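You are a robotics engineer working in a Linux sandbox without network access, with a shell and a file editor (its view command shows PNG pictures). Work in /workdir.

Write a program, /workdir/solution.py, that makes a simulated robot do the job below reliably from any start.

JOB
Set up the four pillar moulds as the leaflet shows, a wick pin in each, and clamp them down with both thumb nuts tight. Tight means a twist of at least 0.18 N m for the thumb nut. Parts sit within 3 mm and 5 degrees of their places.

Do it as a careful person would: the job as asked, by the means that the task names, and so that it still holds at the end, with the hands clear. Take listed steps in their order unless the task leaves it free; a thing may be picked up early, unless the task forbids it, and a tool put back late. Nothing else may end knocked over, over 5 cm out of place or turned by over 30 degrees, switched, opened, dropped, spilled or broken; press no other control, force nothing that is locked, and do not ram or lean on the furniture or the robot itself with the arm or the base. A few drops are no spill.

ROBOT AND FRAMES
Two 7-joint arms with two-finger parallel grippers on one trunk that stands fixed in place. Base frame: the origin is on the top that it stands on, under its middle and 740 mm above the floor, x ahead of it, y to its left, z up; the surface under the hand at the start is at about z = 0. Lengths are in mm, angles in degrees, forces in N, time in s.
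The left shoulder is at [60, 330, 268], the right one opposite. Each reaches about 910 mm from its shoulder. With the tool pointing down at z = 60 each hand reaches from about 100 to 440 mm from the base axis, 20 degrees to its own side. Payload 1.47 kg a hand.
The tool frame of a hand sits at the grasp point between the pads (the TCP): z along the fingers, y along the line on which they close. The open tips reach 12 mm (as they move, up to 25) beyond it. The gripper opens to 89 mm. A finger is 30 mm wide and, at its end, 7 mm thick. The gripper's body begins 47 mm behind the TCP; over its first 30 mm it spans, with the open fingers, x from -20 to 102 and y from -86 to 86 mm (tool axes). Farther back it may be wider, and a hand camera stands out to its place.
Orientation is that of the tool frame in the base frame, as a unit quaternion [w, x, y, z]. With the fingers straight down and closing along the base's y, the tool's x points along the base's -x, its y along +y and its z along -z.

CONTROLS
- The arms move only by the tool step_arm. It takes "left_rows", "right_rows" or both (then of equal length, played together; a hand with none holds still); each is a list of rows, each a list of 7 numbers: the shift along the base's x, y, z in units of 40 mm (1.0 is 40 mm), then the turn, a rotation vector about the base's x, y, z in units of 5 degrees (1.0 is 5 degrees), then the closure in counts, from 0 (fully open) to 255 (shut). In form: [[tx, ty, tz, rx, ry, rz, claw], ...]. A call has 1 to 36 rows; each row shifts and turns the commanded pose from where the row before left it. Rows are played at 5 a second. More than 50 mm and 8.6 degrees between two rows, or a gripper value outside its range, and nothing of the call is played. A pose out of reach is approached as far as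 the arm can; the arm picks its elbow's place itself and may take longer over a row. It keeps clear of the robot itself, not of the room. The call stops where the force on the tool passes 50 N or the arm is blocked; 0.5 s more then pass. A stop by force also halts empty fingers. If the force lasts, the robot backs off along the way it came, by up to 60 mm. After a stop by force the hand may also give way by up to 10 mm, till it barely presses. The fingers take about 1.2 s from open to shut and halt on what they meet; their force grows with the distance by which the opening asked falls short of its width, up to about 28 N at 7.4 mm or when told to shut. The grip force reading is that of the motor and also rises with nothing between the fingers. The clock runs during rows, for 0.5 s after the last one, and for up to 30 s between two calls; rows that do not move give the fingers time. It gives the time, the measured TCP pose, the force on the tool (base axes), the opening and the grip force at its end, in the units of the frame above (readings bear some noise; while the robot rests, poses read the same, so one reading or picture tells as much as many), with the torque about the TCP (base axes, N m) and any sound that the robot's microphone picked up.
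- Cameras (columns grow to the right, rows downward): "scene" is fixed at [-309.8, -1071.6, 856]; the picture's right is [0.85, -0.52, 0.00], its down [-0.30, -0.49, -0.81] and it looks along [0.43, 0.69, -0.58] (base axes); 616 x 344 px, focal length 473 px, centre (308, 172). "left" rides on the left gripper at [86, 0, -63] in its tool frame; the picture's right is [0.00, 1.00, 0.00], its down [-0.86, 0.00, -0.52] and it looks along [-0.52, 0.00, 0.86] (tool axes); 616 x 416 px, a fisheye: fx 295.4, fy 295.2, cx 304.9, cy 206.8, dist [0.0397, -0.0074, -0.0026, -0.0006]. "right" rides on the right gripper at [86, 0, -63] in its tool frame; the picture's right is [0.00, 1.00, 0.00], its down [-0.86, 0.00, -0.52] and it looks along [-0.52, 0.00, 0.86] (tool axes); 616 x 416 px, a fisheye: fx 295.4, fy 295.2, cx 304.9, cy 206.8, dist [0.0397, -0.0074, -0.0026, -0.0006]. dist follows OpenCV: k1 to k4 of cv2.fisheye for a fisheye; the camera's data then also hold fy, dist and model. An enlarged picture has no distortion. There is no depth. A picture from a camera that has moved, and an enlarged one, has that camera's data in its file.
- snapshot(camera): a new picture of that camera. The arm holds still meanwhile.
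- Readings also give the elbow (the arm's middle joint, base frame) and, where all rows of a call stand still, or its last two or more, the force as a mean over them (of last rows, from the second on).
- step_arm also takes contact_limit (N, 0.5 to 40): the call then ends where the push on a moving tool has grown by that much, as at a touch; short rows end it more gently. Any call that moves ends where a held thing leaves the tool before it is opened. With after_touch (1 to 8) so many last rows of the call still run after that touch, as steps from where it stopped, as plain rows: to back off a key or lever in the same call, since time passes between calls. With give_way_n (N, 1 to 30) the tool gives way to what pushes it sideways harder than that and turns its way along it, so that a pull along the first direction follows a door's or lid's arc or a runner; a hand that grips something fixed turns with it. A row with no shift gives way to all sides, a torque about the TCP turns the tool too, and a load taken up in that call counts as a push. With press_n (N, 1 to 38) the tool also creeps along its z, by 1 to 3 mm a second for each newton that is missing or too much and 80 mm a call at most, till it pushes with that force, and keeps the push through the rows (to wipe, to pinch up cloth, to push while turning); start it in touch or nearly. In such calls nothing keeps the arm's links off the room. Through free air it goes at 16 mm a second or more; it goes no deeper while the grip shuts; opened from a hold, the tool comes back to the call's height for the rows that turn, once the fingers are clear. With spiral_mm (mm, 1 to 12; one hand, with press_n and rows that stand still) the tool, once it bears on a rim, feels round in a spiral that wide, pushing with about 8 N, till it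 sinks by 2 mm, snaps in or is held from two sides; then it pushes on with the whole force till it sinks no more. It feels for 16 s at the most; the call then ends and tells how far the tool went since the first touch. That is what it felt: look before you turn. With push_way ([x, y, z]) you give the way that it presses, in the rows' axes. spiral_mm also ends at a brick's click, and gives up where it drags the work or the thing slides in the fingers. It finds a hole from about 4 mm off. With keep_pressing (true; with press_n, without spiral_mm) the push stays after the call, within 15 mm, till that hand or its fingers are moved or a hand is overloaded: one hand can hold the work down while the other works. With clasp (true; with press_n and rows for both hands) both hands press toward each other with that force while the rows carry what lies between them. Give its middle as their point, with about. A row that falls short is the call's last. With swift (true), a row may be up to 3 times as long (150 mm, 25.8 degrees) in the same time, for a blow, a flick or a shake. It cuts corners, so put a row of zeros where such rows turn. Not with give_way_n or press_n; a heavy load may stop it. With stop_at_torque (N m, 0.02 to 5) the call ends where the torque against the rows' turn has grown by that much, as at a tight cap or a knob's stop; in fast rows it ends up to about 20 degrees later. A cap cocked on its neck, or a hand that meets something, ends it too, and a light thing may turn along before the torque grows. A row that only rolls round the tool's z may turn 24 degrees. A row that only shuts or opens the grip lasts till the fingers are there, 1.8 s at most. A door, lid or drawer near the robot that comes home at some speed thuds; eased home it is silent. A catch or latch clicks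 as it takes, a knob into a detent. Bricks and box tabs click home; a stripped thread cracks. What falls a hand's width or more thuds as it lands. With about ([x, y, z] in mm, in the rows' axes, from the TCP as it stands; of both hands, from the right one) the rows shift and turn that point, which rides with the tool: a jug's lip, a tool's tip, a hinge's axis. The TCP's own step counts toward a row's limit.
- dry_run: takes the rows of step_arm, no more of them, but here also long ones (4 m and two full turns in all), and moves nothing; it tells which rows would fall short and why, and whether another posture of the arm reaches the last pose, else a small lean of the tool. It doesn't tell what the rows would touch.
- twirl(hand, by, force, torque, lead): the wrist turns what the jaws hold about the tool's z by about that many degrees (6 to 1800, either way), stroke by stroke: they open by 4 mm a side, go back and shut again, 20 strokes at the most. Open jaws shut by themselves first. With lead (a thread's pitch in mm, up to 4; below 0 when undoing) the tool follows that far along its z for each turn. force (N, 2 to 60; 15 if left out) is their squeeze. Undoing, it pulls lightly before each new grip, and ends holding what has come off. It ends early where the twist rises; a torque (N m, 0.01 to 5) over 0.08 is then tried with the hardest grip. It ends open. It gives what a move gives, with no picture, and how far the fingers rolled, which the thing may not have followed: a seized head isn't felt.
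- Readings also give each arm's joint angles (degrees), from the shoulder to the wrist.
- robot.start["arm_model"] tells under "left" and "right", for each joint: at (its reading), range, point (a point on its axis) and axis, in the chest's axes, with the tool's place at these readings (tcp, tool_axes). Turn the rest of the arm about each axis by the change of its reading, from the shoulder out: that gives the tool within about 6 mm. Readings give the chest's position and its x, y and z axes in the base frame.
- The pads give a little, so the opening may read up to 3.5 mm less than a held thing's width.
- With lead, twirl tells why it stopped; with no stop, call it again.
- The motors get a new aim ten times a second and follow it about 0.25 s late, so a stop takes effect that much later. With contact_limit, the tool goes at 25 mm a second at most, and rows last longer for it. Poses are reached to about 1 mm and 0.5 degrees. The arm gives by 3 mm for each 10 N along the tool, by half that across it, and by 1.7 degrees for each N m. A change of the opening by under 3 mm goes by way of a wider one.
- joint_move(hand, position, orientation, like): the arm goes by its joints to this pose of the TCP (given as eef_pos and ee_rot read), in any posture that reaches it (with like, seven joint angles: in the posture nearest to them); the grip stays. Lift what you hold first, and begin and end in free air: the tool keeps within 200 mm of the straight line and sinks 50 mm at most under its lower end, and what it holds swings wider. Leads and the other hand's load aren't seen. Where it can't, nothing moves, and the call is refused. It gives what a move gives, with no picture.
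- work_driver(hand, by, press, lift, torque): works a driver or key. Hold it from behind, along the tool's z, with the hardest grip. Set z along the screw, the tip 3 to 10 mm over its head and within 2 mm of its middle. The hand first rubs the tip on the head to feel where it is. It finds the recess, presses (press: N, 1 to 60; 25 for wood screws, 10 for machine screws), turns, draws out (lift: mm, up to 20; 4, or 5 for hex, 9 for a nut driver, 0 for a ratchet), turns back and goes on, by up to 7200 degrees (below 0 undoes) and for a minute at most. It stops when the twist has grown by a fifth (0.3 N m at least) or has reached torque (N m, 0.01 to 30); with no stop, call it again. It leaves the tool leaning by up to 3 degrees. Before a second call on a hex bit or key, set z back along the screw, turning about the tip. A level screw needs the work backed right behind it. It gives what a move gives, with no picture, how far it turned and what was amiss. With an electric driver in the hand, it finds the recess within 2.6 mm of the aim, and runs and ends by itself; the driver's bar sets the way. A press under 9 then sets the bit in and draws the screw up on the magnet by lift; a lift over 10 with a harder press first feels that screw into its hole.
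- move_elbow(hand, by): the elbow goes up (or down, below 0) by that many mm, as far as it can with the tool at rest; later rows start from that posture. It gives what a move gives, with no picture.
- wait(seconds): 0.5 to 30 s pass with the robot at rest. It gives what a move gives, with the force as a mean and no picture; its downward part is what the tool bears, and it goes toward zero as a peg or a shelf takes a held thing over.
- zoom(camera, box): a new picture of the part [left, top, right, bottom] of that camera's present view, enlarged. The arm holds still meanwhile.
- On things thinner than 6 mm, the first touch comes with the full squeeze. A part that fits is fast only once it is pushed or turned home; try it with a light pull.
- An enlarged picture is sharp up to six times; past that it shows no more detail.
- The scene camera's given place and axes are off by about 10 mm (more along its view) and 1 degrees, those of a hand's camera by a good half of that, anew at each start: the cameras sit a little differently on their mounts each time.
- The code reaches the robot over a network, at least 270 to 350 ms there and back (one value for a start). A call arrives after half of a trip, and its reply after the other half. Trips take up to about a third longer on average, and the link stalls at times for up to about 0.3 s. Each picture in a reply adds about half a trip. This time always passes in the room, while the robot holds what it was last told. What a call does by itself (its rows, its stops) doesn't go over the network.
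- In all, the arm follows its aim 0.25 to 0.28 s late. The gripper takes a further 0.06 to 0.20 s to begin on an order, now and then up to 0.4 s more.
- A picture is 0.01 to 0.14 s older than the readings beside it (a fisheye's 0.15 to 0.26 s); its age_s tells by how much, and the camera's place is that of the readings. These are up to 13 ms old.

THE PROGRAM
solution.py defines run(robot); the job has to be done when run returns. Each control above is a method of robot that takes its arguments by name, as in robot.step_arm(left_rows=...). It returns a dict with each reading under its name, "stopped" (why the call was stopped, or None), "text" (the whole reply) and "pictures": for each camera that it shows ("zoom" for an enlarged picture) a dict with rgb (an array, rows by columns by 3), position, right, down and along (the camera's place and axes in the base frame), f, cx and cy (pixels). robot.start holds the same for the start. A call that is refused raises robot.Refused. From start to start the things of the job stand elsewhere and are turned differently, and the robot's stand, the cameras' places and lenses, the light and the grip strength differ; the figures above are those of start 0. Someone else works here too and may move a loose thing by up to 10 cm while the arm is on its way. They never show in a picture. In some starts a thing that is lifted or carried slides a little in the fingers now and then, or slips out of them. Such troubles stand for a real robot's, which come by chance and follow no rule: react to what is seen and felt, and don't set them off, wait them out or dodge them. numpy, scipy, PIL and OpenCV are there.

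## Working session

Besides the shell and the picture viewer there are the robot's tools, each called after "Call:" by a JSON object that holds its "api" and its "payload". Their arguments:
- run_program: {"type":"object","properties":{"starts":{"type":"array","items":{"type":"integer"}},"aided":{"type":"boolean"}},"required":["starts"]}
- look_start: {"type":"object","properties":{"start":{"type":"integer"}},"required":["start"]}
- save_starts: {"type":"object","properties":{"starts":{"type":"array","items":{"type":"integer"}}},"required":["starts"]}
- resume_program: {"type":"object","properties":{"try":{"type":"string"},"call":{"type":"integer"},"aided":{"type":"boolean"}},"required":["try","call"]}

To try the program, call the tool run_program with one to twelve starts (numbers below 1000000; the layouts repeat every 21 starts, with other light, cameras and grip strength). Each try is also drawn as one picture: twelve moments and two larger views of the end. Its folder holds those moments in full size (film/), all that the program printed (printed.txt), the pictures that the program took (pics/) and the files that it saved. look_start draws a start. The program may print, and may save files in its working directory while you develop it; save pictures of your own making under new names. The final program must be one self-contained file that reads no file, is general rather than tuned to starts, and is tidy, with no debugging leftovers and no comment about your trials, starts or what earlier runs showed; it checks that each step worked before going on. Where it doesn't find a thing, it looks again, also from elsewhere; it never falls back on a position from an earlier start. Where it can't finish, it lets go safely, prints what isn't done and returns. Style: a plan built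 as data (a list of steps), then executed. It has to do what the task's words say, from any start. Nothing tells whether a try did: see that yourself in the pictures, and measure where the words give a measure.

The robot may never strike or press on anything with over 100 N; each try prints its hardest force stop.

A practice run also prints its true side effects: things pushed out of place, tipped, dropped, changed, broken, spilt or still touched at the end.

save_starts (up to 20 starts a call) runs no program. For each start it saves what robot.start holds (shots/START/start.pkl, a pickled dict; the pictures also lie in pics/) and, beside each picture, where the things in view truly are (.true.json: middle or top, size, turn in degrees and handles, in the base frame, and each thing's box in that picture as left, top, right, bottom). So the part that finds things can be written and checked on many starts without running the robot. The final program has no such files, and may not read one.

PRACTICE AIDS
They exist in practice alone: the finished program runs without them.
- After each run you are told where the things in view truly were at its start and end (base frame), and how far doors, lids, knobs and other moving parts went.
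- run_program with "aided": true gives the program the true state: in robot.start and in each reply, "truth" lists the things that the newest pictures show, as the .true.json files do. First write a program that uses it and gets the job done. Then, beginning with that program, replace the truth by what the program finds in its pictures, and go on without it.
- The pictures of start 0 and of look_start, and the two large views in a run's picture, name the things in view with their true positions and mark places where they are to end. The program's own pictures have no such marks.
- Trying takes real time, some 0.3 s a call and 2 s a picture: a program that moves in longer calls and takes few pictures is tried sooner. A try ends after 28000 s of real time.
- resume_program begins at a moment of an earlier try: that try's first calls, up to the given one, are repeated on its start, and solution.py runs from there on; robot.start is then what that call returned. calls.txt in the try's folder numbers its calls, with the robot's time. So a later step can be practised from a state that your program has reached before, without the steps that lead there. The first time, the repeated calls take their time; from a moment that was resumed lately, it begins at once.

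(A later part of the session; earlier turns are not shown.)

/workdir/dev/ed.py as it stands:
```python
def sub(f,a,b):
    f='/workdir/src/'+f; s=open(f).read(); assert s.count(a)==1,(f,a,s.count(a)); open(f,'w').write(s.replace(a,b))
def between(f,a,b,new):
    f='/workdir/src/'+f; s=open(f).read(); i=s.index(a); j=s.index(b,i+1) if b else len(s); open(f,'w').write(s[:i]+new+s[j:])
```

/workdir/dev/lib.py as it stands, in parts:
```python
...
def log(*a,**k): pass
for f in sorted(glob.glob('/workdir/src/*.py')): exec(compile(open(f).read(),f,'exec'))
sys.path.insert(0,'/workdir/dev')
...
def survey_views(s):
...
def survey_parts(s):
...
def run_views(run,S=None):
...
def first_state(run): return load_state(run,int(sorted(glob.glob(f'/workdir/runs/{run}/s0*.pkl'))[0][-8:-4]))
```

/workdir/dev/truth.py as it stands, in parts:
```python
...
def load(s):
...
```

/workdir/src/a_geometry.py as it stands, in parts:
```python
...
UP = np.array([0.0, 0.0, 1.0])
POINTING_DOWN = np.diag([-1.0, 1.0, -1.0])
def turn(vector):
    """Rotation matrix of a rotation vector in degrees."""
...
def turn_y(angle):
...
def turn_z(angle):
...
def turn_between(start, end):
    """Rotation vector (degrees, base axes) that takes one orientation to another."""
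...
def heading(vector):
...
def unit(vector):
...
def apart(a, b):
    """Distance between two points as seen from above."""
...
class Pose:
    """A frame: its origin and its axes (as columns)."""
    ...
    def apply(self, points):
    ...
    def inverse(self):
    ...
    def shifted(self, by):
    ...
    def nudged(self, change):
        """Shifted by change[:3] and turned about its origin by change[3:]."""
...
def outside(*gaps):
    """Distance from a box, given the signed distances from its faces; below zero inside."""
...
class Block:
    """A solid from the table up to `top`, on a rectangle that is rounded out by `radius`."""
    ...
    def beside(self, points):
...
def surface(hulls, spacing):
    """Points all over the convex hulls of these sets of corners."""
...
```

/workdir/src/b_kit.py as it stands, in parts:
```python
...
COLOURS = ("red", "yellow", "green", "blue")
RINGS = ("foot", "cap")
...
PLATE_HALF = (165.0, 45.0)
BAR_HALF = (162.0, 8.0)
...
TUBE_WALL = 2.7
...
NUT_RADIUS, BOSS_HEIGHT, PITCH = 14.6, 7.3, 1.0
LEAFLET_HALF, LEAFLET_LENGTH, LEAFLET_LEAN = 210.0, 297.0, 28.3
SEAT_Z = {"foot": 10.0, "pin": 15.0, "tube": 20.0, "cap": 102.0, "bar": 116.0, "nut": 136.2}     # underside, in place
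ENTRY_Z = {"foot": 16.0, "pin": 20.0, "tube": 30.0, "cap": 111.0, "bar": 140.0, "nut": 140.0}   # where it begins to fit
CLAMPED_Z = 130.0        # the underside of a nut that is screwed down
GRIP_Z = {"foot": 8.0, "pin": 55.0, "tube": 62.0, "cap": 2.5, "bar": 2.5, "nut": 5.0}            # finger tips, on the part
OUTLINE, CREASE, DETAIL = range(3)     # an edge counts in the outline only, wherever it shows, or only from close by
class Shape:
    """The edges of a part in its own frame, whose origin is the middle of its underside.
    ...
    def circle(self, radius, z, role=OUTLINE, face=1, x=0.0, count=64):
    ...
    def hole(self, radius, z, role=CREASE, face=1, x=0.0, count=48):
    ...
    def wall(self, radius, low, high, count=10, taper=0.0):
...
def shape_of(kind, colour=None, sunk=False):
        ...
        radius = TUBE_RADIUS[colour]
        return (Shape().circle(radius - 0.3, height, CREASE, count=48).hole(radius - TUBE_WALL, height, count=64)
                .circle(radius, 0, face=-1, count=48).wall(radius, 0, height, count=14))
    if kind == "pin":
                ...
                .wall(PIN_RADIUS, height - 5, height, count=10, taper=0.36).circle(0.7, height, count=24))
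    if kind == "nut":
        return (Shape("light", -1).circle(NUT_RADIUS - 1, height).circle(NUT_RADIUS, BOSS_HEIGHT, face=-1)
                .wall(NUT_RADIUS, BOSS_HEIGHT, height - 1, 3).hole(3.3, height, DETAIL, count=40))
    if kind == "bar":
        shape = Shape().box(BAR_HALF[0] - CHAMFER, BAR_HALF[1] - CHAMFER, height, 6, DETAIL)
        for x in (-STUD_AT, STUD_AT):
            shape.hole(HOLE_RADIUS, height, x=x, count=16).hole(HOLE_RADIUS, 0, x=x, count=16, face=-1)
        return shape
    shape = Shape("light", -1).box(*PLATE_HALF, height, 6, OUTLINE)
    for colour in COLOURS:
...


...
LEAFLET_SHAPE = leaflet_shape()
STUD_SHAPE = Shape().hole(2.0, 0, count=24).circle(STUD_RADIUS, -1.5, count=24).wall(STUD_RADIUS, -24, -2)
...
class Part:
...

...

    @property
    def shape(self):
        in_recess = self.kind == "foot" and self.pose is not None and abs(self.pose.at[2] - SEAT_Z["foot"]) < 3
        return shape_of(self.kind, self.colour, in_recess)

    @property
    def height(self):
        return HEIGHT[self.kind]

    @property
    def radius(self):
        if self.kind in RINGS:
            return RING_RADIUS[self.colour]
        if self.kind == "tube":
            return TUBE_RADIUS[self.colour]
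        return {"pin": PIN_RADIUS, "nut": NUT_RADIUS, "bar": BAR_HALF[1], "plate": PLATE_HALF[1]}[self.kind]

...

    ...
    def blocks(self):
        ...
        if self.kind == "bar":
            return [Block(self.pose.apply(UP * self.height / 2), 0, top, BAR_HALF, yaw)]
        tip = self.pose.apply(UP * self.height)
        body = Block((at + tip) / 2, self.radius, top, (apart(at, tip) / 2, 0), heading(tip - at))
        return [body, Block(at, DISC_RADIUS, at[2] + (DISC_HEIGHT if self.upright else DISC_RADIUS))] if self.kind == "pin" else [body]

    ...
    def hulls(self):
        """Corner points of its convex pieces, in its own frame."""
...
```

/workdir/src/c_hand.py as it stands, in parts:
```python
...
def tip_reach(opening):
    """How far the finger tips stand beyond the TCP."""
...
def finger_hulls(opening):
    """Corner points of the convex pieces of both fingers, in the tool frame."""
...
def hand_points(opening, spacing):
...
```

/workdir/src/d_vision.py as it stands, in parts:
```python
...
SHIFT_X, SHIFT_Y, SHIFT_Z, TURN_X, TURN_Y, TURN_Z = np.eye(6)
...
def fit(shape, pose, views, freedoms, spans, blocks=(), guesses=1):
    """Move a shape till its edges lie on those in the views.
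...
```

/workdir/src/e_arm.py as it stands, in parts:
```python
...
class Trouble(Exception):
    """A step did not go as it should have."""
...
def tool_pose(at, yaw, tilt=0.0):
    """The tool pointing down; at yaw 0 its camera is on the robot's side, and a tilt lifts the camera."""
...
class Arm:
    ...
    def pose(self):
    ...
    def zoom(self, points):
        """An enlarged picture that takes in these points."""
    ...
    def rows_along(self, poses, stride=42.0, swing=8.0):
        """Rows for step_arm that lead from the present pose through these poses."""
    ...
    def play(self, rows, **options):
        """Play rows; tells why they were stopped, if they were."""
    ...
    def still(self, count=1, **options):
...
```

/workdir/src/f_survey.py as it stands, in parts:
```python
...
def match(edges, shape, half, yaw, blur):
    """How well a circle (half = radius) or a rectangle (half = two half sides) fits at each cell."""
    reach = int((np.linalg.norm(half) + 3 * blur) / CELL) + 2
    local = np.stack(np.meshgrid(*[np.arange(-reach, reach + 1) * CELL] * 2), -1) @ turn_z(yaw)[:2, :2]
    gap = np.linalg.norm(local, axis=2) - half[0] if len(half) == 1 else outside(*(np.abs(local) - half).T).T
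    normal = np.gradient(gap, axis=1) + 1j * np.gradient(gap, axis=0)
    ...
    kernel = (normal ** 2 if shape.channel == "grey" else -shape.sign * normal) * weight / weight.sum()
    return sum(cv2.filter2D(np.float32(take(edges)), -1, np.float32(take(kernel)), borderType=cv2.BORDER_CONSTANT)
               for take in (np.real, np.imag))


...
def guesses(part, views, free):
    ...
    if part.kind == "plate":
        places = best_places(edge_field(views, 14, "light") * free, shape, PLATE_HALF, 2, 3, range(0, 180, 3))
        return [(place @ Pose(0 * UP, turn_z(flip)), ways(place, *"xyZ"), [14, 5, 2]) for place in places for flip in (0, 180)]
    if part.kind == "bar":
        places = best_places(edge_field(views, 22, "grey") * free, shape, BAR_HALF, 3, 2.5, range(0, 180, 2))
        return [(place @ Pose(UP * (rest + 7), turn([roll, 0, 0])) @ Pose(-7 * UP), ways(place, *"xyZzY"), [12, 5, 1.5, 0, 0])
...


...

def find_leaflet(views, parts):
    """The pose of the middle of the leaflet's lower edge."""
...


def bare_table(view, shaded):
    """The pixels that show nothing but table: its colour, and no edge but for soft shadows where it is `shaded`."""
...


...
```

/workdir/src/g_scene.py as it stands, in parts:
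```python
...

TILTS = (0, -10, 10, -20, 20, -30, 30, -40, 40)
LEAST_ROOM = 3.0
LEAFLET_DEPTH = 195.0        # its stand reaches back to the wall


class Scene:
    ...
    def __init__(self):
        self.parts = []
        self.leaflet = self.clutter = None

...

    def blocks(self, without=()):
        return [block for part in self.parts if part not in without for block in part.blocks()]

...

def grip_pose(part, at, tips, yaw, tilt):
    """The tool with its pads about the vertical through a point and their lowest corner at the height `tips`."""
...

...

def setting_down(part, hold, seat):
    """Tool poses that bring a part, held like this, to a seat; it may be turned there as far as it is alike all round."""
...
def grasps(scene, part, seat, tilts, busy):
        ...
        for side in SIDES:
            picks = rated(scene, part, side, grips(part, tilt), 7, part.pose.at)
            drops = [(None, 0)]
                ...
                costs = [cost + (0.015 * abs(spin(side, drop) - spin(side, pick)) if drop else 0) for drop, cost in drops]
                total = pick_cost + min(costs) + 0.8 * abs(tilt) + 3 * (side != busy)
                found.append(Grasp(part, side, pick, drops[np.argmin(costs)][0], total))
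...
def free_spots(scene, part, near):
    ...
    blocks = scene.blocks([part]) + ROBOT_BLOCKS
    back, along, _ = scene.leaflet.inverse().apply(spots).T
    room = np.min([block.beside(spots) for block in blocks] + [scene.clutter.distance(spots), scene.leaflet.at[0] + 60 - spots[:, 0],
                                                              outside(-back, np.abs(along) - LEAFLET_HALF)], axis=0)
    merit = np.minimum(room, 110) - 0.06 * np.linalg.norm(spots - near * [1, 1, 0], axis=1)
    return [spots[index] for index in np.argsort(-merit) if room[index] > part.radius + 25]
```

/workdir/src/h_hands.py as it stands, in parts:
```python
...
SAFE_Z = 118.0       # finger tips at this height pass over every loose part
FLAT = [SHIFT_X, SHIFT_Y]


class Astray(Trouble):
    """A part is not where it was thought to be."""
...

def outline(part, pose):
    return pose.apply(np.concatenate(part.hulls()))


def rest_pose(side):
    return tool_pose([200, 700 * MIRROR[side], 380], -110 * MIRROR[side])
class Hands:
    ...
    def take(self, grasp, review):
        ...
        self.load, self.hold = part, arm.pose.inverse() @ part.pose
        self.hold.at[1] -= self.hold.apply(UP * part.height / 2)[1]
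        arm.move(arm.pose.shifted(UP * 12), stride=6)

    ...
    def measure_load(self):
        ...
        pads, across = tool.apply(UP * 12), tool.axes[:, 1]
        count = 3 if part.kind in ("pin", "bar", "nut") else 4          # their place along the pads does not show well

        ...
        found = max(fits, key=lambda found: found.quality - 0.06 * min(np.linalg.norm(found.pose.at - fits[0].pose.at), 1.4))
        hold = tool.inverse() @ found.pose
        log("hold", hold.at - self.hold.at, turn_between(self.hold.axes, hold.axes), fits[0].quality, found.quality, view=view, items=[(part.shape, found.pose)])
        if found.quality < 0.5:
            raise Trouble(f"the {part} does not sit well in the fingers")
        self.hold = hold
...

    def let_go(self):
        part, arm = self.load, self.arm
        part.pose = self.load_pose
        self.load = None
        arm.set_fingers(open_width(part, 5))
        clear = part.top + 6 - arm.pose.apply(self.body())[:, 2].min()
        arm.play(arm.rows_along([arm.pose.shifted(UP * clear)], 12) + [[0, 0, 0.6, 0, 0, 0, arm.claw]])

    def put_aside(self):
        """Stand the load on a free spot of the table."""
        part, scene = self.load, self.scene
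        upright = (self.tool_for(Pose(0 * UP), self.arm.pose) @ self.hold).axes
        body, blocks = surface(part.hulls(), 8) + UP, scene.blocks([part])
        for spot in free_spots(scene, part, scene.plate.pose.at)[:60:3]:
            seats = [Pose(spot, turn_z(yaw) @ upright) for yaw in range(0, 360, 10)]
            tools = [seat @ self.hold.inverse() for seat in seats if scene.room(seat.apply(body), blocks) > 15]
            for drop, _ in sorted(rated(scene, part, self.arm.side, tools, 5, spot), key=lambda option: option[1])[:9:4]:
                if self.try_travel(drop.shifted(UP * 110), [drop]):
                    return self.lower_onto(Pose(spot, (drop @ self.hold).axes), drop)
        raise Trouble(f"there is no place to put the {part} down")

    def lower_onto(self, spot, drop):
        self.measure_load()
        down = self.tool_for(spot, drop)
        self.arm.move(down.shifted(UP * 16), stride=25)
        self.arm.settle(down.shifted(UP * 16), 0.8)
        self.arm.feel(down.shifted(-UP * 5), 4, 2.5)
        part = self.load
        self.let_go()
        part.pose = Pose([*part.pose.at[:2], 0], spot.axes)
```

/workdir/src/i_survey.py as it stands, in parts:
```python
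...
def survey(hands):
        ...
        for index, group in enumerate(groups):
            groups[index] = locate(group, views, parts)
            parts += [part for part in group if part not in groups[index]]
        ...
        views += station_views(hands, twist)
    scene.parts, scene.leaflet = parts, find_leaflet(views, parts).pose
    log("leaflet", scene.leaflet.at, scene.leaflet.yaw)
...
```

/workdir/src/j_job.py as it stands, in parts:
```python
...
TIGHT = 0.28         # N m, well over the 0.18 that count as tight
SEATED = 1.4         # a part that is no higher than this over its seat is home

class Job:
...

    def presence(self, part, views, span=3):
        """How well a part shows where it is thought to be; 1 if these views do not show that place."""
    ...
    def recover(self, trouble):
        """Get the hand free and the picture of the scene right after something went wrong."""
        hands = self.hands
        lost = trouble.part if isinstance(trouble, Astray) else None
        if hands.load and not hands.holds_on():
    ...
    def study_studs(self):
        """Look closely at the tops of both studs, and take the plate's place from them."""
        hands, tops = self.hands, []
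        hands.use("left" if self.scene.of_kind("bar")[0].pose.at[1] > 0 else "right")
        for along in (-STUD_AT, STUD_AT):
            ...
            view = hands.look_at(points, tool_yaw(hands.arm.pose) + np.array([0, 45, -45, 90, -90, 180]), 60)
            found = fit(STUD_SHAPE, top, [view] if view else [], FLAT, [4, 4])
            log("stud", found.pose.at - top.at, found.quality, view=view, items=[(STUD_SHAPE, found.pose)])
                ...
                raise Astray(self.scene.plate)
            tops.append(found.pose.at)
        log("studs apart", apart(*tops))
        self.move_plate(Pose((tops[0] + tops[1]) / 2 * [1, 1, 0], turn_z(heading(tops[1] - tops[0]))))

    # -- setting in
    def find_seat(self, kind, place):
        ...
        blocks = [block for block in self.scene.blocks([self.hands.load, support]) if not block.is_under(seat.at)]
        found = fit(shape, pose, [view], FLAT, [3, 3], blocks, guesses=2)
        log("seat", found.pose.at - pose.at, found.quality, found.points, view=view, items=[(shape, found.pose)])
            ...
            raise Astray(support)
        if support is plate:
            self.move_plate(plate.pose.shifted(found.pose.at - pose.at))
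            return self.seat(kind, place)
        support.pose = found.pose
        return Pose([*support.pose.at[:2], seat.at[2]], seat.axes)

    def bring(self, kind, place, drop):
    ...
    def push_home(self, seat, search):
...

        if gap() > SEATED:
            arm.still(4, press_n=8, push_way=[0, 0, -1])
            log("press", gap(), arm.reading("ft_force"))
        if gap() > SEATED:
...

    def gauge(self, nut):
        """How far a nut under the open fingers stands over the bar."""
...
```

```bash
cd /workdir; cat > /tmp/e.py <<'E'
import sys; sys.path.insert(0,'dev')
from ed import *
sub('f_survey.py','''    return sum(cv2.filter2D(np.float32(take(edges)), -1, np.float32(take(kernel)), borderType=cv2.BORDER_CONSTANT)
               for take in (np.real, np.imag))
''','''    sides = [kernel * (local[..., 1] * sign > 0) for sign in (-1, 1)] if len(half) == 2 and half[1] < half[0] else [kernel]
    return np.min([sum(cv2.filter2D(np.float32(take(edges)), -1, np.float32(take(side)), borderType=cv2.BORDER_CONSTANT)
                       for take in (np.real, np.imag)) for side in sides], axis=0)
''')
sub('f_survey.py','''    """How well a circle (half = radius) or a rectangle (half = two half sides) fits at each cell."""''','''    """How well a circle (half = radius) or a rectangle (half = two half sides) fits at each cell.

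    Of a rectangle's long sides, the one that fits less well counts.
    """''')
sub('f_survey.py','shape, PLATE_HALF, 2, 3,','shape, PLATE_HALF, 4, 3,')
E
python3 /tmp/e.py; cat > dev/surv.py <<'E'
import sys; sys.path.insert(0,'/workdir/dev')
from lib import *
import lib
for run in sys.argv[1:]:
    t=time.time(); Q=[]
    lib.log=lambda *a,**k: Q.append((str(a[1]),round(a[4],2))) if a[0]=='found' else None
    if run.isdigit(): V,T=survey_views(int(run))
    else:
        V,M=run_views(run)
        learn_mounts(list(M.values()),V,rough_rings(V),((16, 0.3), (6, 0.5), (3, 0.7)))
    groups = [[Part(kind, colour) for kind in RINGS for colour in COLOURS], [Part("plate")],
              [Part("tube", colour) for colour in COLOURS], [Part("bar")], [Part("pin") for _ in range(4)],
              [Part("nut") for _ in range(2)]]
    parts=[];miss=[]
    for g in groups:
        m=locate(g,V,parts); parts+=[p for p in g if p not in m]; miss+=m
    old=first_state(run)[0].parts if not run.isdigit() and glob.glob(f'/workdir/runs/{run}/s0*.pkl') else survey_parts(int(run))[0] if run.isdigit() else parts
    diff=[(str(p),p.pose.at.round()) for p in parts if min([apart(p.pose.at,o.pose.at) for o in old if str(o)==str(p)]+[99])>5]
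    print(run,'missing',[str(m) for m in miss],'diff',diff,'lowest',sorted(Q,key=lambda q:q[1])[:2],round(time.time()-t),flush=True)
E
(python3 dev/surv.py 020_start{26,25,27,33,35,1} 0 2 4 6 8 10 12 14 16 18 20 > /tmp/s1.txt 2>&1 &) ; python3 dev/surv.py 020_start{24,29,30,32,34,42} 1 3 5 7 9 11 13 15 17 19; sleep 20; cat /tmp/s1.txt
```

```text
020_start24 missing [] diff [] lowest [('yellow foot', 0.75), ('pin', 0.78)] 48
020_start29 missing [] diff [] lowest [('yellow foot', 0.7), ('pin', 0.76)] 52
020_start30 missing [] diff [] lowest [('yellow cap', 0.73), ('bar', 0.83)] 41
020_start32 missing [] diff [] lowest [('pin', 0.8), ('red tube', 0.81)] 37
020_start34 missing [] diff [] lowest [('yellow foot', 0.77), ('pin', 0.77)] 41
020_start42 missing [] diff [] lowest [('yellow foot', 0.73), ('pin', 0.77)] 51
1 missing [] diff [] lowest [('yellow cap', 0.73), ('green tube', 0.79)] 35
3 missing [] diff [('green cap', array([ 594., -343.,    0.]))] lowest [('yellow foot', 0.74), ('bar', 0.75)] 32
5 missing [] diff [] lowest [('yellow foot', 0.69), ('yellow tube', 0.7)] 25
7 missing [] diff [] lowest [('yellow foot', 0.78), ('bar', 0.82)] 31
9 missing [] diff [] lowest [('yellow foot', 0.7), ('blue tube', 0.7)] 29
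11 missing [] diff [] lowest [('green tube', 0.69), ('red tube', 0.73)] 30
13 missing [] diff [] lowest [('yellow foot', 0.73), ('yellow cap', 0.81)] 30
15 missing [] diff [] lowest [('pin', 0.78), ('pin', 0.82)] 30
17 missing [] diff [('bar', array([499.,  90.,  19.]))] lowest [('yellow tube', 0.76), ('pin', 0.79)] 35
19 missing [] diff [] lowest [('yellow tube', 0.62), ('yellow foot', 0.63)] 29
Still running in the background as job /tmp/bash_jobs.1000/ea95bad5a53a (pid 5480).
```

```bash
cd /workdir; cat /tmp/s1.txt; cat > /tmp/a.py <<'E'
import sys; sys.path.insert(0,'dev')
from lib import *
for s,name in ((3,'green cap'),(17,'bar')):
    print([ (str(p),p.pose.at,p.pose.yaw,p.pose.lean) for p in survey_parts(s)[0] if str(p)==name])
    T=load(s)[1]; print([(k,v) for k,v in (T.items() if isinstance(T,dict) else enumerate(T)) if name.split()[-1] in str(k)+str(v)][:4])
E
python3 /tmp/a.py | cut -c1-900; head -c 900 shots/2/pics/*scene*.true.json 2>/dev/null || ls shots | head -3
```

```text
020_start26 missing [] diff [] lowest [('pin', 0.81), ('bar', 0.82)] 48
020_start25 missing [] diff [] lowest [('pin', 0.75), ('green foot', 0.77)] 51
020_start27 missing [] diff [] lowest [('nut', 0.66), ('yellow foot', 0.81)] 39
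020_start33 missing [] diff [] lowest [('pin', 0.8), ('pin', 0.81)] 37
020_start35 missing [] diff [] lowest [('bar', 0.8), ('pin', 0.83)] 39
020_start1 missing [] diff [] lowest [('green tube', 0.67), ('yellow cap', 0.72)] 52
0 missing [] diff [] lowest [('yellow foot', 0.73), ('pin', 0.83)] 36
2 missing [] diff [] lowest [('pin', 0.82), ('pin', 0.84)] 35
4 missing [] diff [] lowest [('red tube', 0.68), ('yellow foot', 0.69)] 25
6 missing ['nut'] diff [] lowest [('yellow foot', 0.69), ('pin', 0.81)] 27
8 missing [] diff [] lowest [('plate', 0.68), ('yellow cap', 0.73)] 31
10 missing [] diff [] lowest [('red tube', 0.6), ('yellow tube', 0.68)] 30
12 missing [] diff [('bar', array([502., 100.,  12.]))] lowest [('yellow tube', 0.81), ('pin', 0.82)] 30
14 missing [] diff [('yellow foot', array([ 86., 191.,   0.]))] lowest [('green tube', 0.74), ('red tube', 0.76)] 31
16 missing [] diff [] lowest [('yellow foot', 0.81), ('pin', 0.81)] 31
18 missing [] diff [('bar', array([550.,  28.,   7.]))] lowest [('bar', 0.59), ('yellow tube', 0.72)] 34
20 missing [] diff [] lowest [('yellow cap', 0.77), ('yellow foot', 0.79)] 28
[]
[(4, {'name': 'red centring cap', 'centre': [327.0, -222.0, 7.0], 'size': [58.0, 58.0, 14.0], 'yaw': -97.0, 'tilt': 0, 'foot_top_z': [0.0, 14.0]}), (8, {'name': 'yellow centring cap', 'centre': [391.0, -380.0, 7.0], 'size': [52.0, 52.0, 14.0], 'yaw': -137.0, 'tilt': 0, 'foot_top_z': [0.0, 14.0]}), (12, {'name': 'green centring cap', 'centre': [595.0, -342.0, 7.0], 'size': [46.0, 46.0, 14.0], 'yaw': -109.0, 'tilt': 0, 'foot_top_z': [0.0, 14.0]}), (16, {'name': 'blue centring cap', 'centre': [254.0, -75.0, 7.0], 'size': [40.0, 40.0, 14.0], 'yaw': -87.0, 'tilt': 0, 'foot_top_z': [0.0, 14.0]})]
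[('bar', array([504.48,  89.1 ,  13.53]), 88.13743685721732, 0.18515457767956817)]
[]
{"time_s": 0.0, "things": [{"name": "mould base plate", "centre": [252.0, 67.0, 70.0], "size": [330.0, 90.0, 140.0], "yaw": -90.0, "tilt": 0, "foot_top_z": [0.0, 140.0], "box": [242, 105, 360, 195]}, {"name": "wick pin", "centre": [262.0, -205.0, 50.0], "size": [22.0, 22.0, 100.0], "yaw": -74.0, "tilt": 0, "foot_top_z": [0.0, 100.0], "box": [383, 189, 394, 203]}, {"name": "widest mould tube", "centre": [472.0, 347.0, 45.0], "size": [48.0, 48.0, 90.0], "yaw": -61.0, "tilt": 0, "foot_top_z": [0.0, 90.0], "box": [248, 26, 269, 58]}, {"name": "red centring cap", "centre": [132.0, 114.0, 7.0], "size": [58.0, 58.0, 14.0], "yaw": 63.0, "tilt": 0, "foot_top_z": [0.0, 14.0], "box": [252, 168, 273, 190]}, {"name": "yellow mould foot", "centre": [179.0, 356.0, 10.0], "size": [52.0, 52.0, 20.0], "yaw": 6.0, "tilt": 0, "foot_top_z": [0.0, 20.0], "box": [192, 114, 211, 133]}, {"name": "wick pin", "cen
```

```bash
cd /workdir; cat > /tmp/a.py <<'E'
import sys; sys.path.insert(0,'dev')
from lib import *
for s in (18,12):
    V,T=survey_views(s); P,L=survey_parts(s)
    print([ (str(p),p.pose.at,p.pose.yaw,p.pose.lean) for p in P if p.kind=='bar'],L.at)
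    others=[p for p in P if p.kind in RINGS+('plate','tube')]
    blocks=[b for o in others for b in o.blocks()]
    free=np.all([b.beside(MAP)>2 for b in blocks],axis=0)
    p=Part('bar')
    for place in best_places(edge_field(V, 22, "grey") * free, p.shape, BAR_HALF, 6, 2.5, range(0, 180, 2)):
        F=[fit(p.shape,place @ Pose(UP * (rest + 7), turn([roll, 0, 0])) @ Pose(-7 * UP),nearest_views(V,place), ways(place, *"xyZzY"), [12, 5, 1.5, 0, 0],blocks) for rest in (0, 7, 14) for roll in (0, 90)]
        f=max(F,key=lambda f:f.quality); print(place.at,place.yaw,f.pose.apply(7*UP),f.quality)
E
python3 /tmp/a.py
```

```text
[('bar', array([490.06, 119.97,  15.58]), 86.98495324050825, 89.99823411155948)] [549.28  73.12   0.  ]
[546.  36.   0.] 92.0 [549.56  27.41  13.66] 0.5875241292813194
[546.  62.   0.] 92.0 [550.98  55.75  10.53] 0.550622608393991
[546.  88.   0.] 92.0 [551.36  82.53   8.26] 0.5183346655240373
[496. 122.   0.] 86.0 [496.53 119.55  16.76] 0.8397356384386185
[546.  10.   0.] 92.0 [551.7   25.05   8.09] 0.536833238250813
[544. 114.   0.] 92.0 [549.46 112.7   12.99] 0.5193656297099889
[('bar', array([494.95,  99.57,  18.12]), 90.90039053070274, 90.0001080005412)] [550.44  75.17   0.  ]
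[502. 102.   0.] 90.0 [501.68  99.58  18.75] 0.8503640131808006
[548.  40.   0.] 90.0 [556.12  27.34  11.5 ] 0.5179485648075629
[502. 128.   0.] 90.0 [501.87 118.31  17.83] 0.737279523785293
[548.  66.   0.] 90.0 [551.31  61.23  11.52] 0.5529460317294769
[502.  76.   0.] 90.0 [502.28  91.57  17.69] 0.8025094153716832
[550.  14.   0.] 90.0 [553.67  20.09   8.6 ] 0.5148040219849415
```

```bash
cd /workdir; cat > /tmp/a.py <<'E'
import sys; sys.path.insert(0,'dev')
from lib import *
for s in sys.argv[1:]:
    if s.isdigit(): V,T=survey_views(int(s)); P,L=survey_parts(int(s))
    else: sc,S=first_state(s); V,_=run_views(s,S); P,L=sc.parts,sc.leaflet
    places = best_places(edge_field(V, 0, "grey") * (MAP[..., 0] > 250), LEAFLET_SHAPE, (0.1, LEAFLET_HALF), 16, 2, range(-40, 41, 2))
    fits = [fit(LEAFLET_SHAPE, place, nearest_views(V, place, 6), ways(place, *"xyZ"), [4, 30, 1]) for place in places]
    good=[i for i,f in enumerate(fits) if apart(f.pose.at,L.at)<6]
    sc_=[f.quality-3e-4*abs(f.pose.at[1]) for f in fits]
    print(s,good,round(max([sc_[i] for i in good]+[0]),2),round(max([sc_[i] for i in range(16) if i not in good]+[0]),2),L.at.round(),round(L.yaw),flush=True)
E
(python3 /tmp/a.py 0 1 2 3 4 5 6 7 8 9 10 11 12 13 14 15 > /tmp/s1.txt &); python3 /tmp/a.py 16 17 18 19 20 020_start{1,24,25,27,29,30,32,33,34,35,42}; cat /tmp/s1.txt
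```

```text
16 [0, 1, 2] 0.8 0.54 [552.  85.   0.] 1
17 [15] 0.82 0.38 [553.  73.   0.] 0
18 [5, 10] 0.81 0.56 [549.  73.   0.] 0
19 [0, 1] 0.84 0.62 [545. -10.   0.] -1
20 [0, 5, 6] 0.81 0.57 [ 548. -124.    0.] 0
020_start1 [2, 5] 0.7 0.54 [550.  72.   0.] 0
020_start24 [0, 5] 0.82 0.51 [548.  24.   0.] 0
020_start25 [0, 4] 0.81 0.53 [498.  27.   0.] 0
020_start27 [0, 1, 2] 0.68 0.51 [550. 114.   0.] 1
020_start29 [0, 2, 3] 0.83 0.5 [558.   1.   0.] -1
020_start30 [4, 13] 0.78 0.46 [501.  74.   0.] 0
020_start32 [0, 9] 0.84 0.59 [511. -30.   0.] 0
020_start33 [0, 4] 0.72 0.6 [548.  74.   0.] 0
020_start34 [0, 1, 2] 0.66 0.5 [506. 143.   0.] 1
020_start35 [0, 2] 0.61 0.56 [495. 125.   0.] 1
020_start42 [0, 7] 0.69 0.49 [ 496. -174.    0.] 0
0 [0, 3] 0.79 0.48 [ 497. -173.    0.] 0
1 [3, 10] 0.81 0.57 [550.  72.   0.] 0
2 [0, 7] 0.5 0.47 [458.   5.   0.] 1
3 [4, 7, 8] 0.83 0.52 [549.  24.   0.] 0
4 [0, 3] 0.81 0.61 [499.  26.   0.] 0
5 [0, 1, 2] 0.76 0.52 [503. 138.   0.] 2
6 [0, 1, 2] 0.83 0.56 [550. 114.   0.] 1
7 [3, 4, 7] 0.78 0.54 [555.  73.   0.] -1
8 [0, 1, 2] 0.88 0.64 [558.   2.   0.] -1
9 [3] 0.7 0.48 [498.  76.   0.] 0
10 [2, 6] 0.8 0.57 [549. -23.   0.] 0
11 [2, 5] 0.75 0.58 [510. -32.   0.] 0
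12 [6, 12, 13] 0.82 0.4 [550.  75.   0.] 0
13 [0, 2] 0.77 0.65 [504. 143.   0.] 1
```

```bash
cd /workdir; cp -r src /tmp/src_020; cat > /tmp/e.py <<'E'
import sys; sys.path.insert(0,'dev')
from ed import *
# ---- survey: leaflet first
between('f_survey.py','def find_leaflet','def bare_table','''def find_leaflet(views):
    """The pose of the middle of the leaflet's lower edge."""
    edges = edge_field(views, 0, "grey") * (MAP[..., 0] > 250)
    places = best_places(edges, LEAFLET_SHAPE, (0.1, LEAFLET_HALF), 30, 2, range(-40, 41, 2))
    fits = [fit(LEAFLET_SHAPE, place, nearest_views(views, place, 6), ways(place, *"xyZ"), [4, 30, 1]) for place in places]
    return max(fits, key=lambda found: found.quality - 3e-4 * abs(found.pose.at[1])).pose


def clear_of_leaflet(leaflet, points):
    """How far places on the table are from the leaflet's stand and the wall behind it."""
    back, along, _ = np.moveaxis(leaflet.inverse().apply(points), -1, 0)
    return np.minimum(outside(-back, np.abs(along) - LEAFLET_HALF), leaflet.at[0] + LEAFLET_DEPTH - points[..., 0])


''')
sub('g_scene.py','LEAFLET_DEPTH = 195.0        # its stand reaches back to the wall\n','')
sub('b_kit.py','LEAFLET_HALF, LEAFLET_LENGTH, LEAFLET_LEAN = 210.0, 297.0, 28.3\n','LEAFLET_HALF, LEAFLET_LENGTH, LEAFLET_LEAN = 210.0, 297.0, 28.3\nLEAFLET_DEPTH = 195.0    # its stand reaches back to the wall\n')
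sub('f_survey.py','shape, BAR_HALF, 3, 2.5,','shape, BAR_HALF, 5, 2.5,')
sub('i_survey.py','''    parts = []
''','''    parts, scene.leaflet = [], find_leaflet(views)
''')
sub('i_survey.py','locate(group, views, parts)','locate(group, views, parts, clear_of_leaflet(scene.leaflet, MAP) > 10)')
sub('i_survey.py','scene.parts, scene.leaflet = parts, find_leaflet(views, parts).pose','scene.parts = parts')
sub('g_scene.py','''    back, along, _ = scene.leaflet.inverse().apply(spots).T
    room = np.min([block.beside(spots) for block in blocks] + [scene.clutter.distance(spots), scene.leaflet.at[0] + 60 - spots[:, 0],
                                                              outside(-back, np.abs(along) - LEAFLET_HALF)], axis=0)
''','''    room = np.min([*(block.beside(spots) for block in blocks), scene.clutter.distance(spots),
                   clear_of_leaflet(scene.leaflet, spots), scene.leaflet.at[0] + 60 - spots[:, 0]], axis=0)
''')

# ---- parts in any pose
sub('b_kit.py','''        return (Shape().circle(radius - 0.3, height, CREASE, count=48).hole(radius - TUBE_WALL, height, count=64)
                .circle(radius, 0, face=-1, count=48).wall(radius, 0, height, count=14))''','''        return (Shape().circle(radius - 0.3, height, CREASE, count=48).hole(radius - TUBE_WALL, height, count=64)
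                .circle(radius, 0, face=-1, count=48).hole(radius - TUBE_WALL, 0, face=-1).wall(radius, 0, height, count=14))''')
sub('b_kit.py','''    @property
    def top(self):
        return max(self.pose.apply(hull)[:, 2].max() for hull in self.hulls())
''','''    @property
    def middle(self):
        return self.pose.apply(UP * self.height / 2)

    @property
    def top(self):
        return self.outline(self.pose)[:, 2].max()

    def outline(self, pose):
        """Its corner points, were it at this pose."""
        return pose.apply(np.concatenate(self.hulls()))

    def flipped(self, pose):
        """The pose in which it takes up the same room, end for end."""
        return pose @ Pose(UP * self.height, turn_y(180))
''')
sub('b_kit.py','Block(self.pose.apply(UP * self.height / 2), 0, top','Block(self.middle, 0, top')
sub('b_kit.py','body = Block((at + tip) / 2,','body = Block(self.middle,')
import re
for f in ('h_hands.py','j_job.py'):
    p='/workdir/src/'+f; s=open(p).read()
    s=s.replace('''def outline(part, pose):
    return pose.apply(np.concatenate(part.hulls()))


''','')
    s=re.sub(r'(?<![.\w])outline\(([\w.]+), ',r'\1.outline(',s)
    open(p,'w').write(s)

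between('g_scene.py','def grip_pose','def setting_down','''def grip_pose(part, frame, tips, tilt):
    """The tool with its pads about a frame's z and their lowest corner at the height `tips` in it."""
    tool = tool_pose(UP * tips, 0, tilt)
    along, (sine, cosine) = tool.axes[:, 2], np.abs(tool.axes[2, ::2])
    ahead = min(part.height / 3, 12) * sine
    if sine and part.kind != "bar":              # a low part is held near that corner
        ahead = max(ahead, 15 * cosine - part.height / 6 * cosine / sine)
    return frame @ tool.shifted(UP * 15 * sine - along * (tip_reach(part.width) + 0.4) + ahead * unit(along * [1, 1, 0]))


def grips(part, tilt, floor=0.0):
    """Tool poses in which the fingers would hold a part as it now lies on a `floor`, at this tilt to its axis."""
    pose = part.pose
    if part.kind == "bar":
        tips = GRIP_Z["bar"] - part.height / 2 if part.upright else 1.0
        return [grip_pose(part, Pose(part.middle, turn_z(pose.yaw + flip)), tips, tilt) for flip in (0, 180)]
    if part.upright or pose.lean > 160:
        at, tips = (pose.at, GRIP_Z[part.kind]) if part.upright else (part.flipped(pose).at, 2.0)
        return [grip_pose(part, Pose(at, turn_z(yaw)), tips, tilt) for yaw in range(0, 360, 10)
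                if part.upright or abs(tilt) == 40]
    poses, pads = [], np.concatenate(finger_hulls(part.width)[:2])
    for end in (pose, part.flipped(pose)) if part.kind == "tube" else (pose,):
        axis = end.axes[:, 2]
        level = unit(np.cross(UP, axis)) * np.sign(tilt or 1)
        frame = Pose(end.at, np.column_stack([np.cross(level, axis), level, axis]))
        raised = unit(UP - axis * axis[2])       # across the axis, away from the table
        for tips in (14, 26, 38, 50) if part.kind == "pin" else (min(GRIP_Z[part.kind], 50),):
            tool = grip_pose(part, frame, tips, -tilt)
            tool = tool.shifted(raised * max(floor + 1.3 - tool.apply(pads)[:, 2].min(), 0) / raised[2])
            if ((tool.apply(pads) - end.at) @ raised).min() < -3:
                poses.append(tool)
    return poses


''')
sub('g_scene.py','TILTS = (0, -10, 10, -20, 20, -30, 30, -40, 40)','TILTS = (0, -10, 10, -20, 20, -30, 30, -40, 40, -50, 50)')
sub('g_scene.py','''    def blocks(self, without=()):''','''    def floor(self, point):
        """The level of the table or the plate at a point."""
        return self.plate.height if self.plate.blocks()[0].beside(point) < 12 else 0.0

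    def blocks(self, without=()):''')
sub('g_scene.py','grips(part, tilt), 7, part.pose.at)','grips(part, tilt, scene.floor(part.middle)), 7, part.pose.at)')
sub('g_scene.py','total = pick_cost + min(costs) + 0.8 * abs(tilt) + 3 * (side != busy)','total = pick_cost + min(costs) + 0.8 * max(abs(tilt), 180 - pick.lean) + 3 * (side != busy)')

# ---- hands
sub('h_hands.py','''        self.hold.at[1] -= self.hold.apply(UP * part.height / 2)[1]
''','''        if part.kind == "tube" and self.hold.lean < 90:
            self.hold = part.flipped(self.hold)
        self.hold.at[1] -= self.hold.apply(UP * part.height / 2)[1]
''')
between('h_hands.py','        count = 3 if','        hold = tool.inverse() @ found.pose','''        names = {"pin": "zy", "bar": "zyY", "nut": "zyY"}.get(part.kind, "zyYx")     # what the picture can tell apart

        def attempt(names, slide, rock, span):
            pose = Pose(pads - UP * slide, turn(across * rock)) @ (tool @ self.hold).shifted(-pads)
            freedoms = dict(z=SHIFT_Z, y=ways(tool, "y")[0], x=ways(tool, "x")[0],
                            Y=[*np.cross(np.radians(across), pose.at - pads), *across])
            spans = dict(z=span, y=0, x=0.6 * span, Y=span)
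            return fit(part.shape, pose, [view], [freedoms[name] for name in names], [spans[name] for name in names], guesses=3)

        slides = [slide for slide in (0, 7, 14, 21, 28) if slide <= part.height * 0.8 + 4]
        fits = [attempt(names, 0, 0, 0)]
        if fits[0].quality < 0.85:
            fits += [attempt(names, slide, 0, 5) for slide in slides]
        if max(found.quality for found in fits) < (0.5 if part.kind == "pin" else 0.85):
            fits += [attempt("zyY" if part.kind == "pin" else names, slide, rock, 5)
                     for slide in slides[:2] for rock in (0, 8, -8)]
        found = max(fits, key=lambda found: found.quality - 0.06 * min(np.linalg.norm(found.pose.at - fits[0].pose.at), 1.4))
''')
between('h_hands.py','    def let_go',None,'''    def let_go(self):
        """Open the fingers and draw them off the load, first along themselves if one lies under it."""
        part, arm = self.load, self.arm
        part.pose, self.load = self.load_pose, None
        rolled = abs(arm.pose.axes[2, 1]) > 0.3
        arm.set_fingers(open_width(part, 3 if rolled else 5))
        start = arm.pose.shifted(-arm.pose.axes[:, 2] * 18 * rolled)
        clear = start.shifted(UP * (part.top + 6 - start.apply(self.body())[:, 2].min()))
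        arm.play(arm.rows_along([start, clear][not rolled:], 4 if rolled else 12) + [[0, 0, 0.6, 0, 0, 0, arm.claw]])

    def landings(self):
        """Orientations of the tool in which the load can be stood on the table.

        That is upright if the tool can tilt so far, else on its edge; a bar held on its side
        is leant past its tipping point, so that it settles on its broad face.
        """
        axis = self.hold.axes[:, 2]
        if self.load.kind == "bar" and abs(axis[1]) > 0.7:
            return [turn([roll, 0, 0]) @ POINTING_DOWN for roll in (-TIPPING_ROLL, TIPPING_ROLL)]
        tilt = np.degrees(np.arctan2(axis[0], -axis[2]))
        return [turn_y(tilt if abs(tilt) < 65 else tilt - 90 * np.sign(tilt)) @ POINTING_DOWN]

    def resting(self, spot, axes):
        """The pose in which a tool of this orientation brings its load down on a spot of the table."""
        load = Pose(0 * UP, axes) @ self.hold
        fingers = hand_points(open_width(self.load, 3), 5) @ axes[2]
        low = min(self.load.outline(load)[:, 2].min(), fingers.min() - 1.2)
        return Pose([*(spot - load.apply(UP * self.load.height / 2))[:2], -low], axes)

    def put_aside(self):
        """Set the load down on a free spot of the table."""
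        part, scene, arm = self.load, self.scene, self.arm
        body, blocks = self.hold.apply(surface(part.hulls(), 8)), scene.blocks([part])
        for spot in free_spots(scene, part, scene.plate.pose.at)[:90:3]:
            tools = [self.resting(spot, turn_z(yaw) @ axes) for axes in self.landings() for yaw in range(0, 360, 10)]
            tools = [tool for tool in tools if scene.room(tool.apply(body) + UP, blocks) > 15]
            for drop, _ in sorted(rated(scene, part, arm.side, tools, 3, spot), key=lambda option: option[1])[:9:4]:
                if self.try_travel(drop.shifted(UP * 110), [drop]):
                    return self.lower_onto(spot, drop)
        raise Trouble(f"there is no place to put the {part} down")

    def lower_onto(self, spot, drop):
        part, arm = self.load, self.arm
        try:
            self.measure_load()
        except Unclear:
            pass                                  # it is let down by touch all the same
        options = [turn_z(tool_yaw(drop)) @ axes for axes in self.landings()]
        down = self.resting(spot, min(options, key=lambda axes: np.linalg.norm(turn_between(axes, drop.axes))))
        arm.move(down.shifted(UP * 30), stride=25)
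        arm.settle(down.shifted(UP * 30), 0.8)
        standing = part.outline(down @ self.hold)[:, 2].min() < 0.5
        arm.feel(down.shifted(-UP * 5 * standing), 4, 2.5)
        self.let_go()
        part.pose = part.pose.shifted(-UP * part.outline(part.pose)[:, 2].min())
        if part.kind == "bar":
            part.pose = Pose(part.middle * [1, 1, 0], turn_z(part.pose.yaw))


''')
sub('h_hands.py','''            raise Trouble(f"the {part} does not sit well in the fingers")''','''            raise Unclear(f"the {part} does not sit well in the fingers")''')
sub('h_hands.py','''class Astray(Trouble):''','''class Unclear(Trouble):
    """A picture does not tell how a part sits in the fingers."""


class Astray(Trouble):''')
sub('h_hands.py','FLAT = [SHIFT_X, SHIFT_Y]\n','FLAT = [SHIFT_X, SHIFT_Y]\nTIPPING_ROLL = 53.0  # the bar tips off its side at 41 degrees\n')

# ---- job
sub('j_job.py','''SEATED = 1.4         # a part that is no higher than this over its seat is home''','''SEATED = 2.2         # a part that is no higher than this over its seat is home''')
sub('j_job.py','''        if gap() > SEATED:
            arm.still(4''','''        if gap() > SEATED / 2:
            arm.still(4''')
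sub('j_job.py','''        if gap() > SEATED:
            hands.measure_load()
''','')
sub('j_job.py','''    def presence(self''','''    def move_stud(self, along, at):
        """Take the plate to lie with one stud at this place, and the other as near to its own as can be."""
        direction = unit((at - self.scene.plate.pose.apply([-along, 0, 0])) * [1, 1, 0]) * np.sign(along)
        self.move_plate(Pose(at * [1, 1, 0] - along * direction, turn_z(heading(direction))))

    def presence(self''')
sub('j_job.py','''        hands, tops = self.hands, []
        hands.use("left" if self.scene.of_kind''','''        hands = self.hands
        hands.use("left" if self.scene.of_kind''')
sub('j_job.py','''            tops.append(found.pose.at)
        log("studs apart", apart(*tops))
        self.move_plate(Pose((tops[0] + tops[1]) / 2 * [1, 1, 0], turn_z(heading(tops[1] - tops[0]))))
''','''            self.move_stud(along, found.pose.at)
''')
sub('j_job.py','found = fit(STUD_SHAPE, top, [view] if view else [], FLAT, [4, 4])','found = fit(STUD_SHAPE, top, [view] if view else [], FLAT, [6, 6], guesses=3)')
sub('j_job.py','found = fit(shape, pose, [view], FLAT, [3, 3], blocks, guesses=2)','found = fit(shape, pose, [view], FLAT, [5, 5], blocks, guesses=3)')
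sub('j_job.py','''        if support is plate:
            self.move_plate(plate.pose.shifted(found.pose.at - pose.at))
            return self.seat(kind, place)
        support.pose = found.pose
        return Pose([*support.pose.at[:2], seat.at[2]], seat.axes)
''','''        if kind == "nut":
            self.move_stud(place, found.pose.at)
        elif support is plate:
            self.move_plate(plate.pose.shifted(found.pose.at - pose.at))
        else:
            support.pose = found.pose
            return Pose([*support.pose.at[:2], seat.at[2]], seat.axes)
        return self.seat(kind, place)
''')
between('j_job.py','    def gauge(self',None,'''    def gauge(self, place):
        """Find the nut under the open fingers from two sides; gives how far it stands over the bar."""
        arm, nut = self.hands.arm, self.filled["nut", place]
        points = np.vstack([nut.outline(nut.pose) + 5 * way for way in (-1, 1)])
        views = [arm.zoom(points)]
        arm.move(arm.pose.nudged(TURN_Z * (100 if spin(arm.side, arm.pose) < 180 else -100)))
        views.append(arm.zoom(points))
        found = fit(nut.shape, nut.pose, views, [*FLAT, SHIFT_Z], [6, 6, 6], guesses=3)
        for view in views:
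            log("gauge", found.pose.at - nut.pose.at, found.pose.at[2], found.quality, view=view, items=[(nut.shape, found.pose)])
        if found.quality < 0.45:
            raise Astray(nut)
        self.move_stud(place, found.pose.at)
        nut.pose = found.pose
        return nut.pose.at[2] - CLAMPED_Z

    def go_to_nut(self, place):
        """Bring the open fingers over a nut on its stud, unless they are round it."""
        hands, nut = self.hands, self.filled["nut", place]
        if not hands.arm or apart(hands.arm.pose.at, nut.pose.at) > 8 or hands.arm.pose.at[2] > nut.top + 30:
            options = grasps(self.scene, nut, None, (0,), hands.arm and hands.arm.side)
            if not options or not hands.approach(options):
                raise Trouble("the fingers cannot get at the nut")
            self.gauge(place)

    def turn_nut(self, place, degrees, **options):
        """Put the fingers round a nut and turn it; tells whether the twist rose, and how far it has yet to go."""
        arm, nut = self.hands.arm, self.filled["nut", place]
        grip = grip_pose(nut, Pose(nut.pose.at, turn_z(tool_yaw(arm.pose))), GRIP_Z["nut"], 0)
        arm.feel(grip, 6)
        arm.settle(grip, 0.5)
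        stopped = arm.twirl(degrees, **options) or ""
        return "twist" in stopped or "too hard" in stopped, self.gauge(place)

    def screw_on(self, kind, place):
        """Put a nut on its stud and start it on the thread."""
        nut, seat = self.insert(kind, place)
        nut.pose, self.hands.load = seat, None
        self.filled[kind, place] = nut
        self.hands.arm.twirl(450)
        self.gauge(place)

    def run_down(self, kind, place):
        """Screw a nut down till it all but meets the bar; alone, it would lever the other end up."""
        self.go_to_nut(place)
        gap = self.filled[kind, place].pose.at[2] - CLAMPED_Z
        for _ in range(8):
            if gap < 1.1:
                return
            bound, gap = self.turn_nut(place, min(900, 360 * (gap - 0.6) / PITCH))
            if bound and gap > 3:
                _, gap = self.turn_nut(place, -400)
            elif bound:
                return
        raise Trouble("the nut does not run down its thread")

    def tighten(self, kind, place):
        self.go_to_nut(place)
        for _ in range(3):
            bound, gap = self.turn_nut(place, 720, torque=TIGHT)
            if bound and gap < 2:
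                return
        raise Trouble("the nut does not come tight")


''')
E
python3 /tmp/e.py; grep -n "outline" src/[hj]*.py | head -20; python3 - <<'E'
import sys; sys.path.insert(0,'dev')
from lib import *
for kind,col in (('pin',None),('tube','blue'),('tube','red'),('cap','red'),('foot','blue'),('nut',None)):
    p=Part(kind,col); lean={'pin':95.9}.get(kind,90)
    p.pose=Pose([0,0,11 if kind=='pin' else p.radius],turn_y(lean))
    for tilt in (-50,-40,-30,30,40,50):
        G=grips(p,tilt)
        print(kind,col,tilt,[(round(180-g.lean),round(float(g.axes[2,0]),2),g.at.round(1).tolist(),round(float(g.apply(hand_points(open_width(p,7),5))[:,2].min()),1)) for g in G][:3])
E
```

```text
src/h_hands.py:152:        part, points = self.load, self.load.outline(self.load_pose)
src/h_hands.py:222:        low = min(self.load.outline(load)[:, 2].min(), fingers.min() - 1.2)
src/h_hands.py:247:        standing = part.outline(down @ self.hold)[:, 2].min() < 0.5
src/h_hands.py:250:        part.pose = part.pose.shifted(-UP * part.outline(part.pose)[:, 2].min())
src/j_job.py:135:            points = bar.outline(bar.pose)[np.concatenate(bar.hulls())[:, 0] * end > 90]
src/j_job.py:230:        hands, points = self.hands, part.outline(seat)
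src/j_job.py:271:        points = np.vstack([nut.outline(nut.pose) + 5 * way for way in (-1, 1)])
pin None -50 [(46, -0.72, [43.7, 0.0, 29.2], 1.0), (46, -0.72, [55.7, 0.0, 29.2], 1.0), (46, -0.72, [67.8, 0.0, 29.2], 1.0)]
pin None -40 [(56, -0.83, [44.7, 0.0, 27.5], -17.4), (56, -0.83, [56.8, 0.0, 27.5], -17.4), (56, -0.83, [68.9, 0.0, 27.5], -17.4)]
pin None -30 [(66, -0.91, [44.8, 0.0, 25.0], -39.6), (66, -0.91, [56.9, 0.0, 25.0], -39.6), (66, -0.91, [69.0, 0.0, 25.0], -39.6)]
pin None 30 [(66, 0.91, [44.8, 0.0, 25.0], 1.1), (66, 0.91, [56.9, 0.0, 25.0], 1.1), (66, 0.91, [69.0, 0.0, 25.0], 1.1)]
pin None 40 [(56, 0.83, [44.7, 0.0, 27.5], 1.0), (56, 0.83, [56.8, 0.0, 27.5], 1.0), (56, 0.83, [68.9, 0.0, 27.5], 1.0)]
pin None 50 [(46, 0.72, [43.7, 0.0, 29.2], 1.0), (46, 0.72, [55.7, 0.0, 29.2], 1.0), (46, 0.72, [67.8, 0.0, 29.2], 1.0)]
tube blue -50 [(40, -0.64, [77.7, 0.0, 30.0], 2.2), (40, -0.64, [12.3, 0.0, 30.0], 2.2)]
tube blue -40 [(50, -0.77, [79.0, 0.0, 28.8], -5.3), (50, -0.77, [11.0, 0.0, 28.8], -5.3)]
tube blue -30 [(60, -0.87, [79.4, 0.0, 26.7], -26.5), (60, -0.87, [10.6, 0.0, 26.7], -26.5)]
tube blue 30 [(60, 0.87, [79.4, 0.0, 26.7], 1.9), (60, 0.87, [10.6, 0.0, 26.7], 1.9)]
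tube blue 40 [(50, 0.77, [79.0, 0.0, 28.8], 2.0), (50, 0.77, [11.0, 0.0, 28.8], 2.0)]
tube blue 50 [(40, 0.64, [77.7, 0.0, 30.0], 2.2), (40, 0.64, [12.3, 0.0, 30.0], 2.2)]
tube red -50 [(40, -0.64, [76.7, 0.0, 32.9], 7.3), (40, -0.64, [13.3, 0.0, 32.9], 7.3)]
tube red -40 [(50, -0.77, [77.7, 0.0, 31.5], -2.6), (50, -0.77, [12.3, 0.0, 31.5], -2.6)]
tube red -30 [(60, -0.87, [77.9, 0.0, 29.8], -23.4), (60, -0.87, [12.1, 0.0, 29.8], -23.4)]
tube red 30 [(60, 0.87, [77.9, 0.0, 29.8], 6.4), (60, 0.87, [12.1, 0.0, 29.8], 6.4)]
tube red 40 [(50, 0.77, [77.7, 0.0, 31.5], 6.6), (50, 0.77, [12.3, 0.0, 31.5], 6.6)]
tube red 50 [(40, 0.64, [76.7, 0.0, 32.9], 7.3), (40, 0.64, [13.3, 0.0, 32.9], 7.3)]
cap red -50 [(40, -0.64, [28.1, 0.0, 38.2], 14.4)]
cap red -40 [(50, -0.77, [29.0, 0.0, 34.4], 0.3)]
cap red -30 [(60, -0.87, [29.1, 0.0, 31.1], -22.1)]
cap red 30 [(60, 0.87, [29.1, 0.0, 31.1], 8.9)]
cap red 40 [(50, 0.77, [29.0, 0.0, 34.4], 11.1)]
cap red 50 [(40, 0.64, [28.1, 0.0, 38.2], 14.4)]
foot blue -50 [(40, -0.64, [35.3, 0.0, 31.9], 5.2)]
foot blue -40 [(50, -0.77, [36.4, 0.0, 28.3], -5.8)]
foot blue -30 [(60, -0.87, [36.7, 0.0, 26.4], -26.8)]
foot blue 30 [(60, 0.87, [36.7, 0.0, 26.4], 2.2)]
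foot blue 40 [(50, 0.77, [36.4, 0.0, 28.3], 2.5)]
foot blue 50 [(40, 0.64, [35.3, 0.0, 31.9], 5.2)]
nut None -50 [(40, -0.64, [32.7, 0.0, 30.0], 2.1)]
nut None -40 [(50, -0.77, [34.0, 0.0, 28.8], -5.3)]
nut None -30 [(60, -0.87, [34.4, 0.0, 26.7], -26.5)]
nut None 30 [(60, 0.87, [34.4, 0.0, 26.7], 1.8)]
nut None 40 [(50, 0.77, [34.0, 0.0, 28.8], 2.0)]
nut None 50 [(40, 0.64, [32.7, 0.0, 30.0], 2.1)]
```

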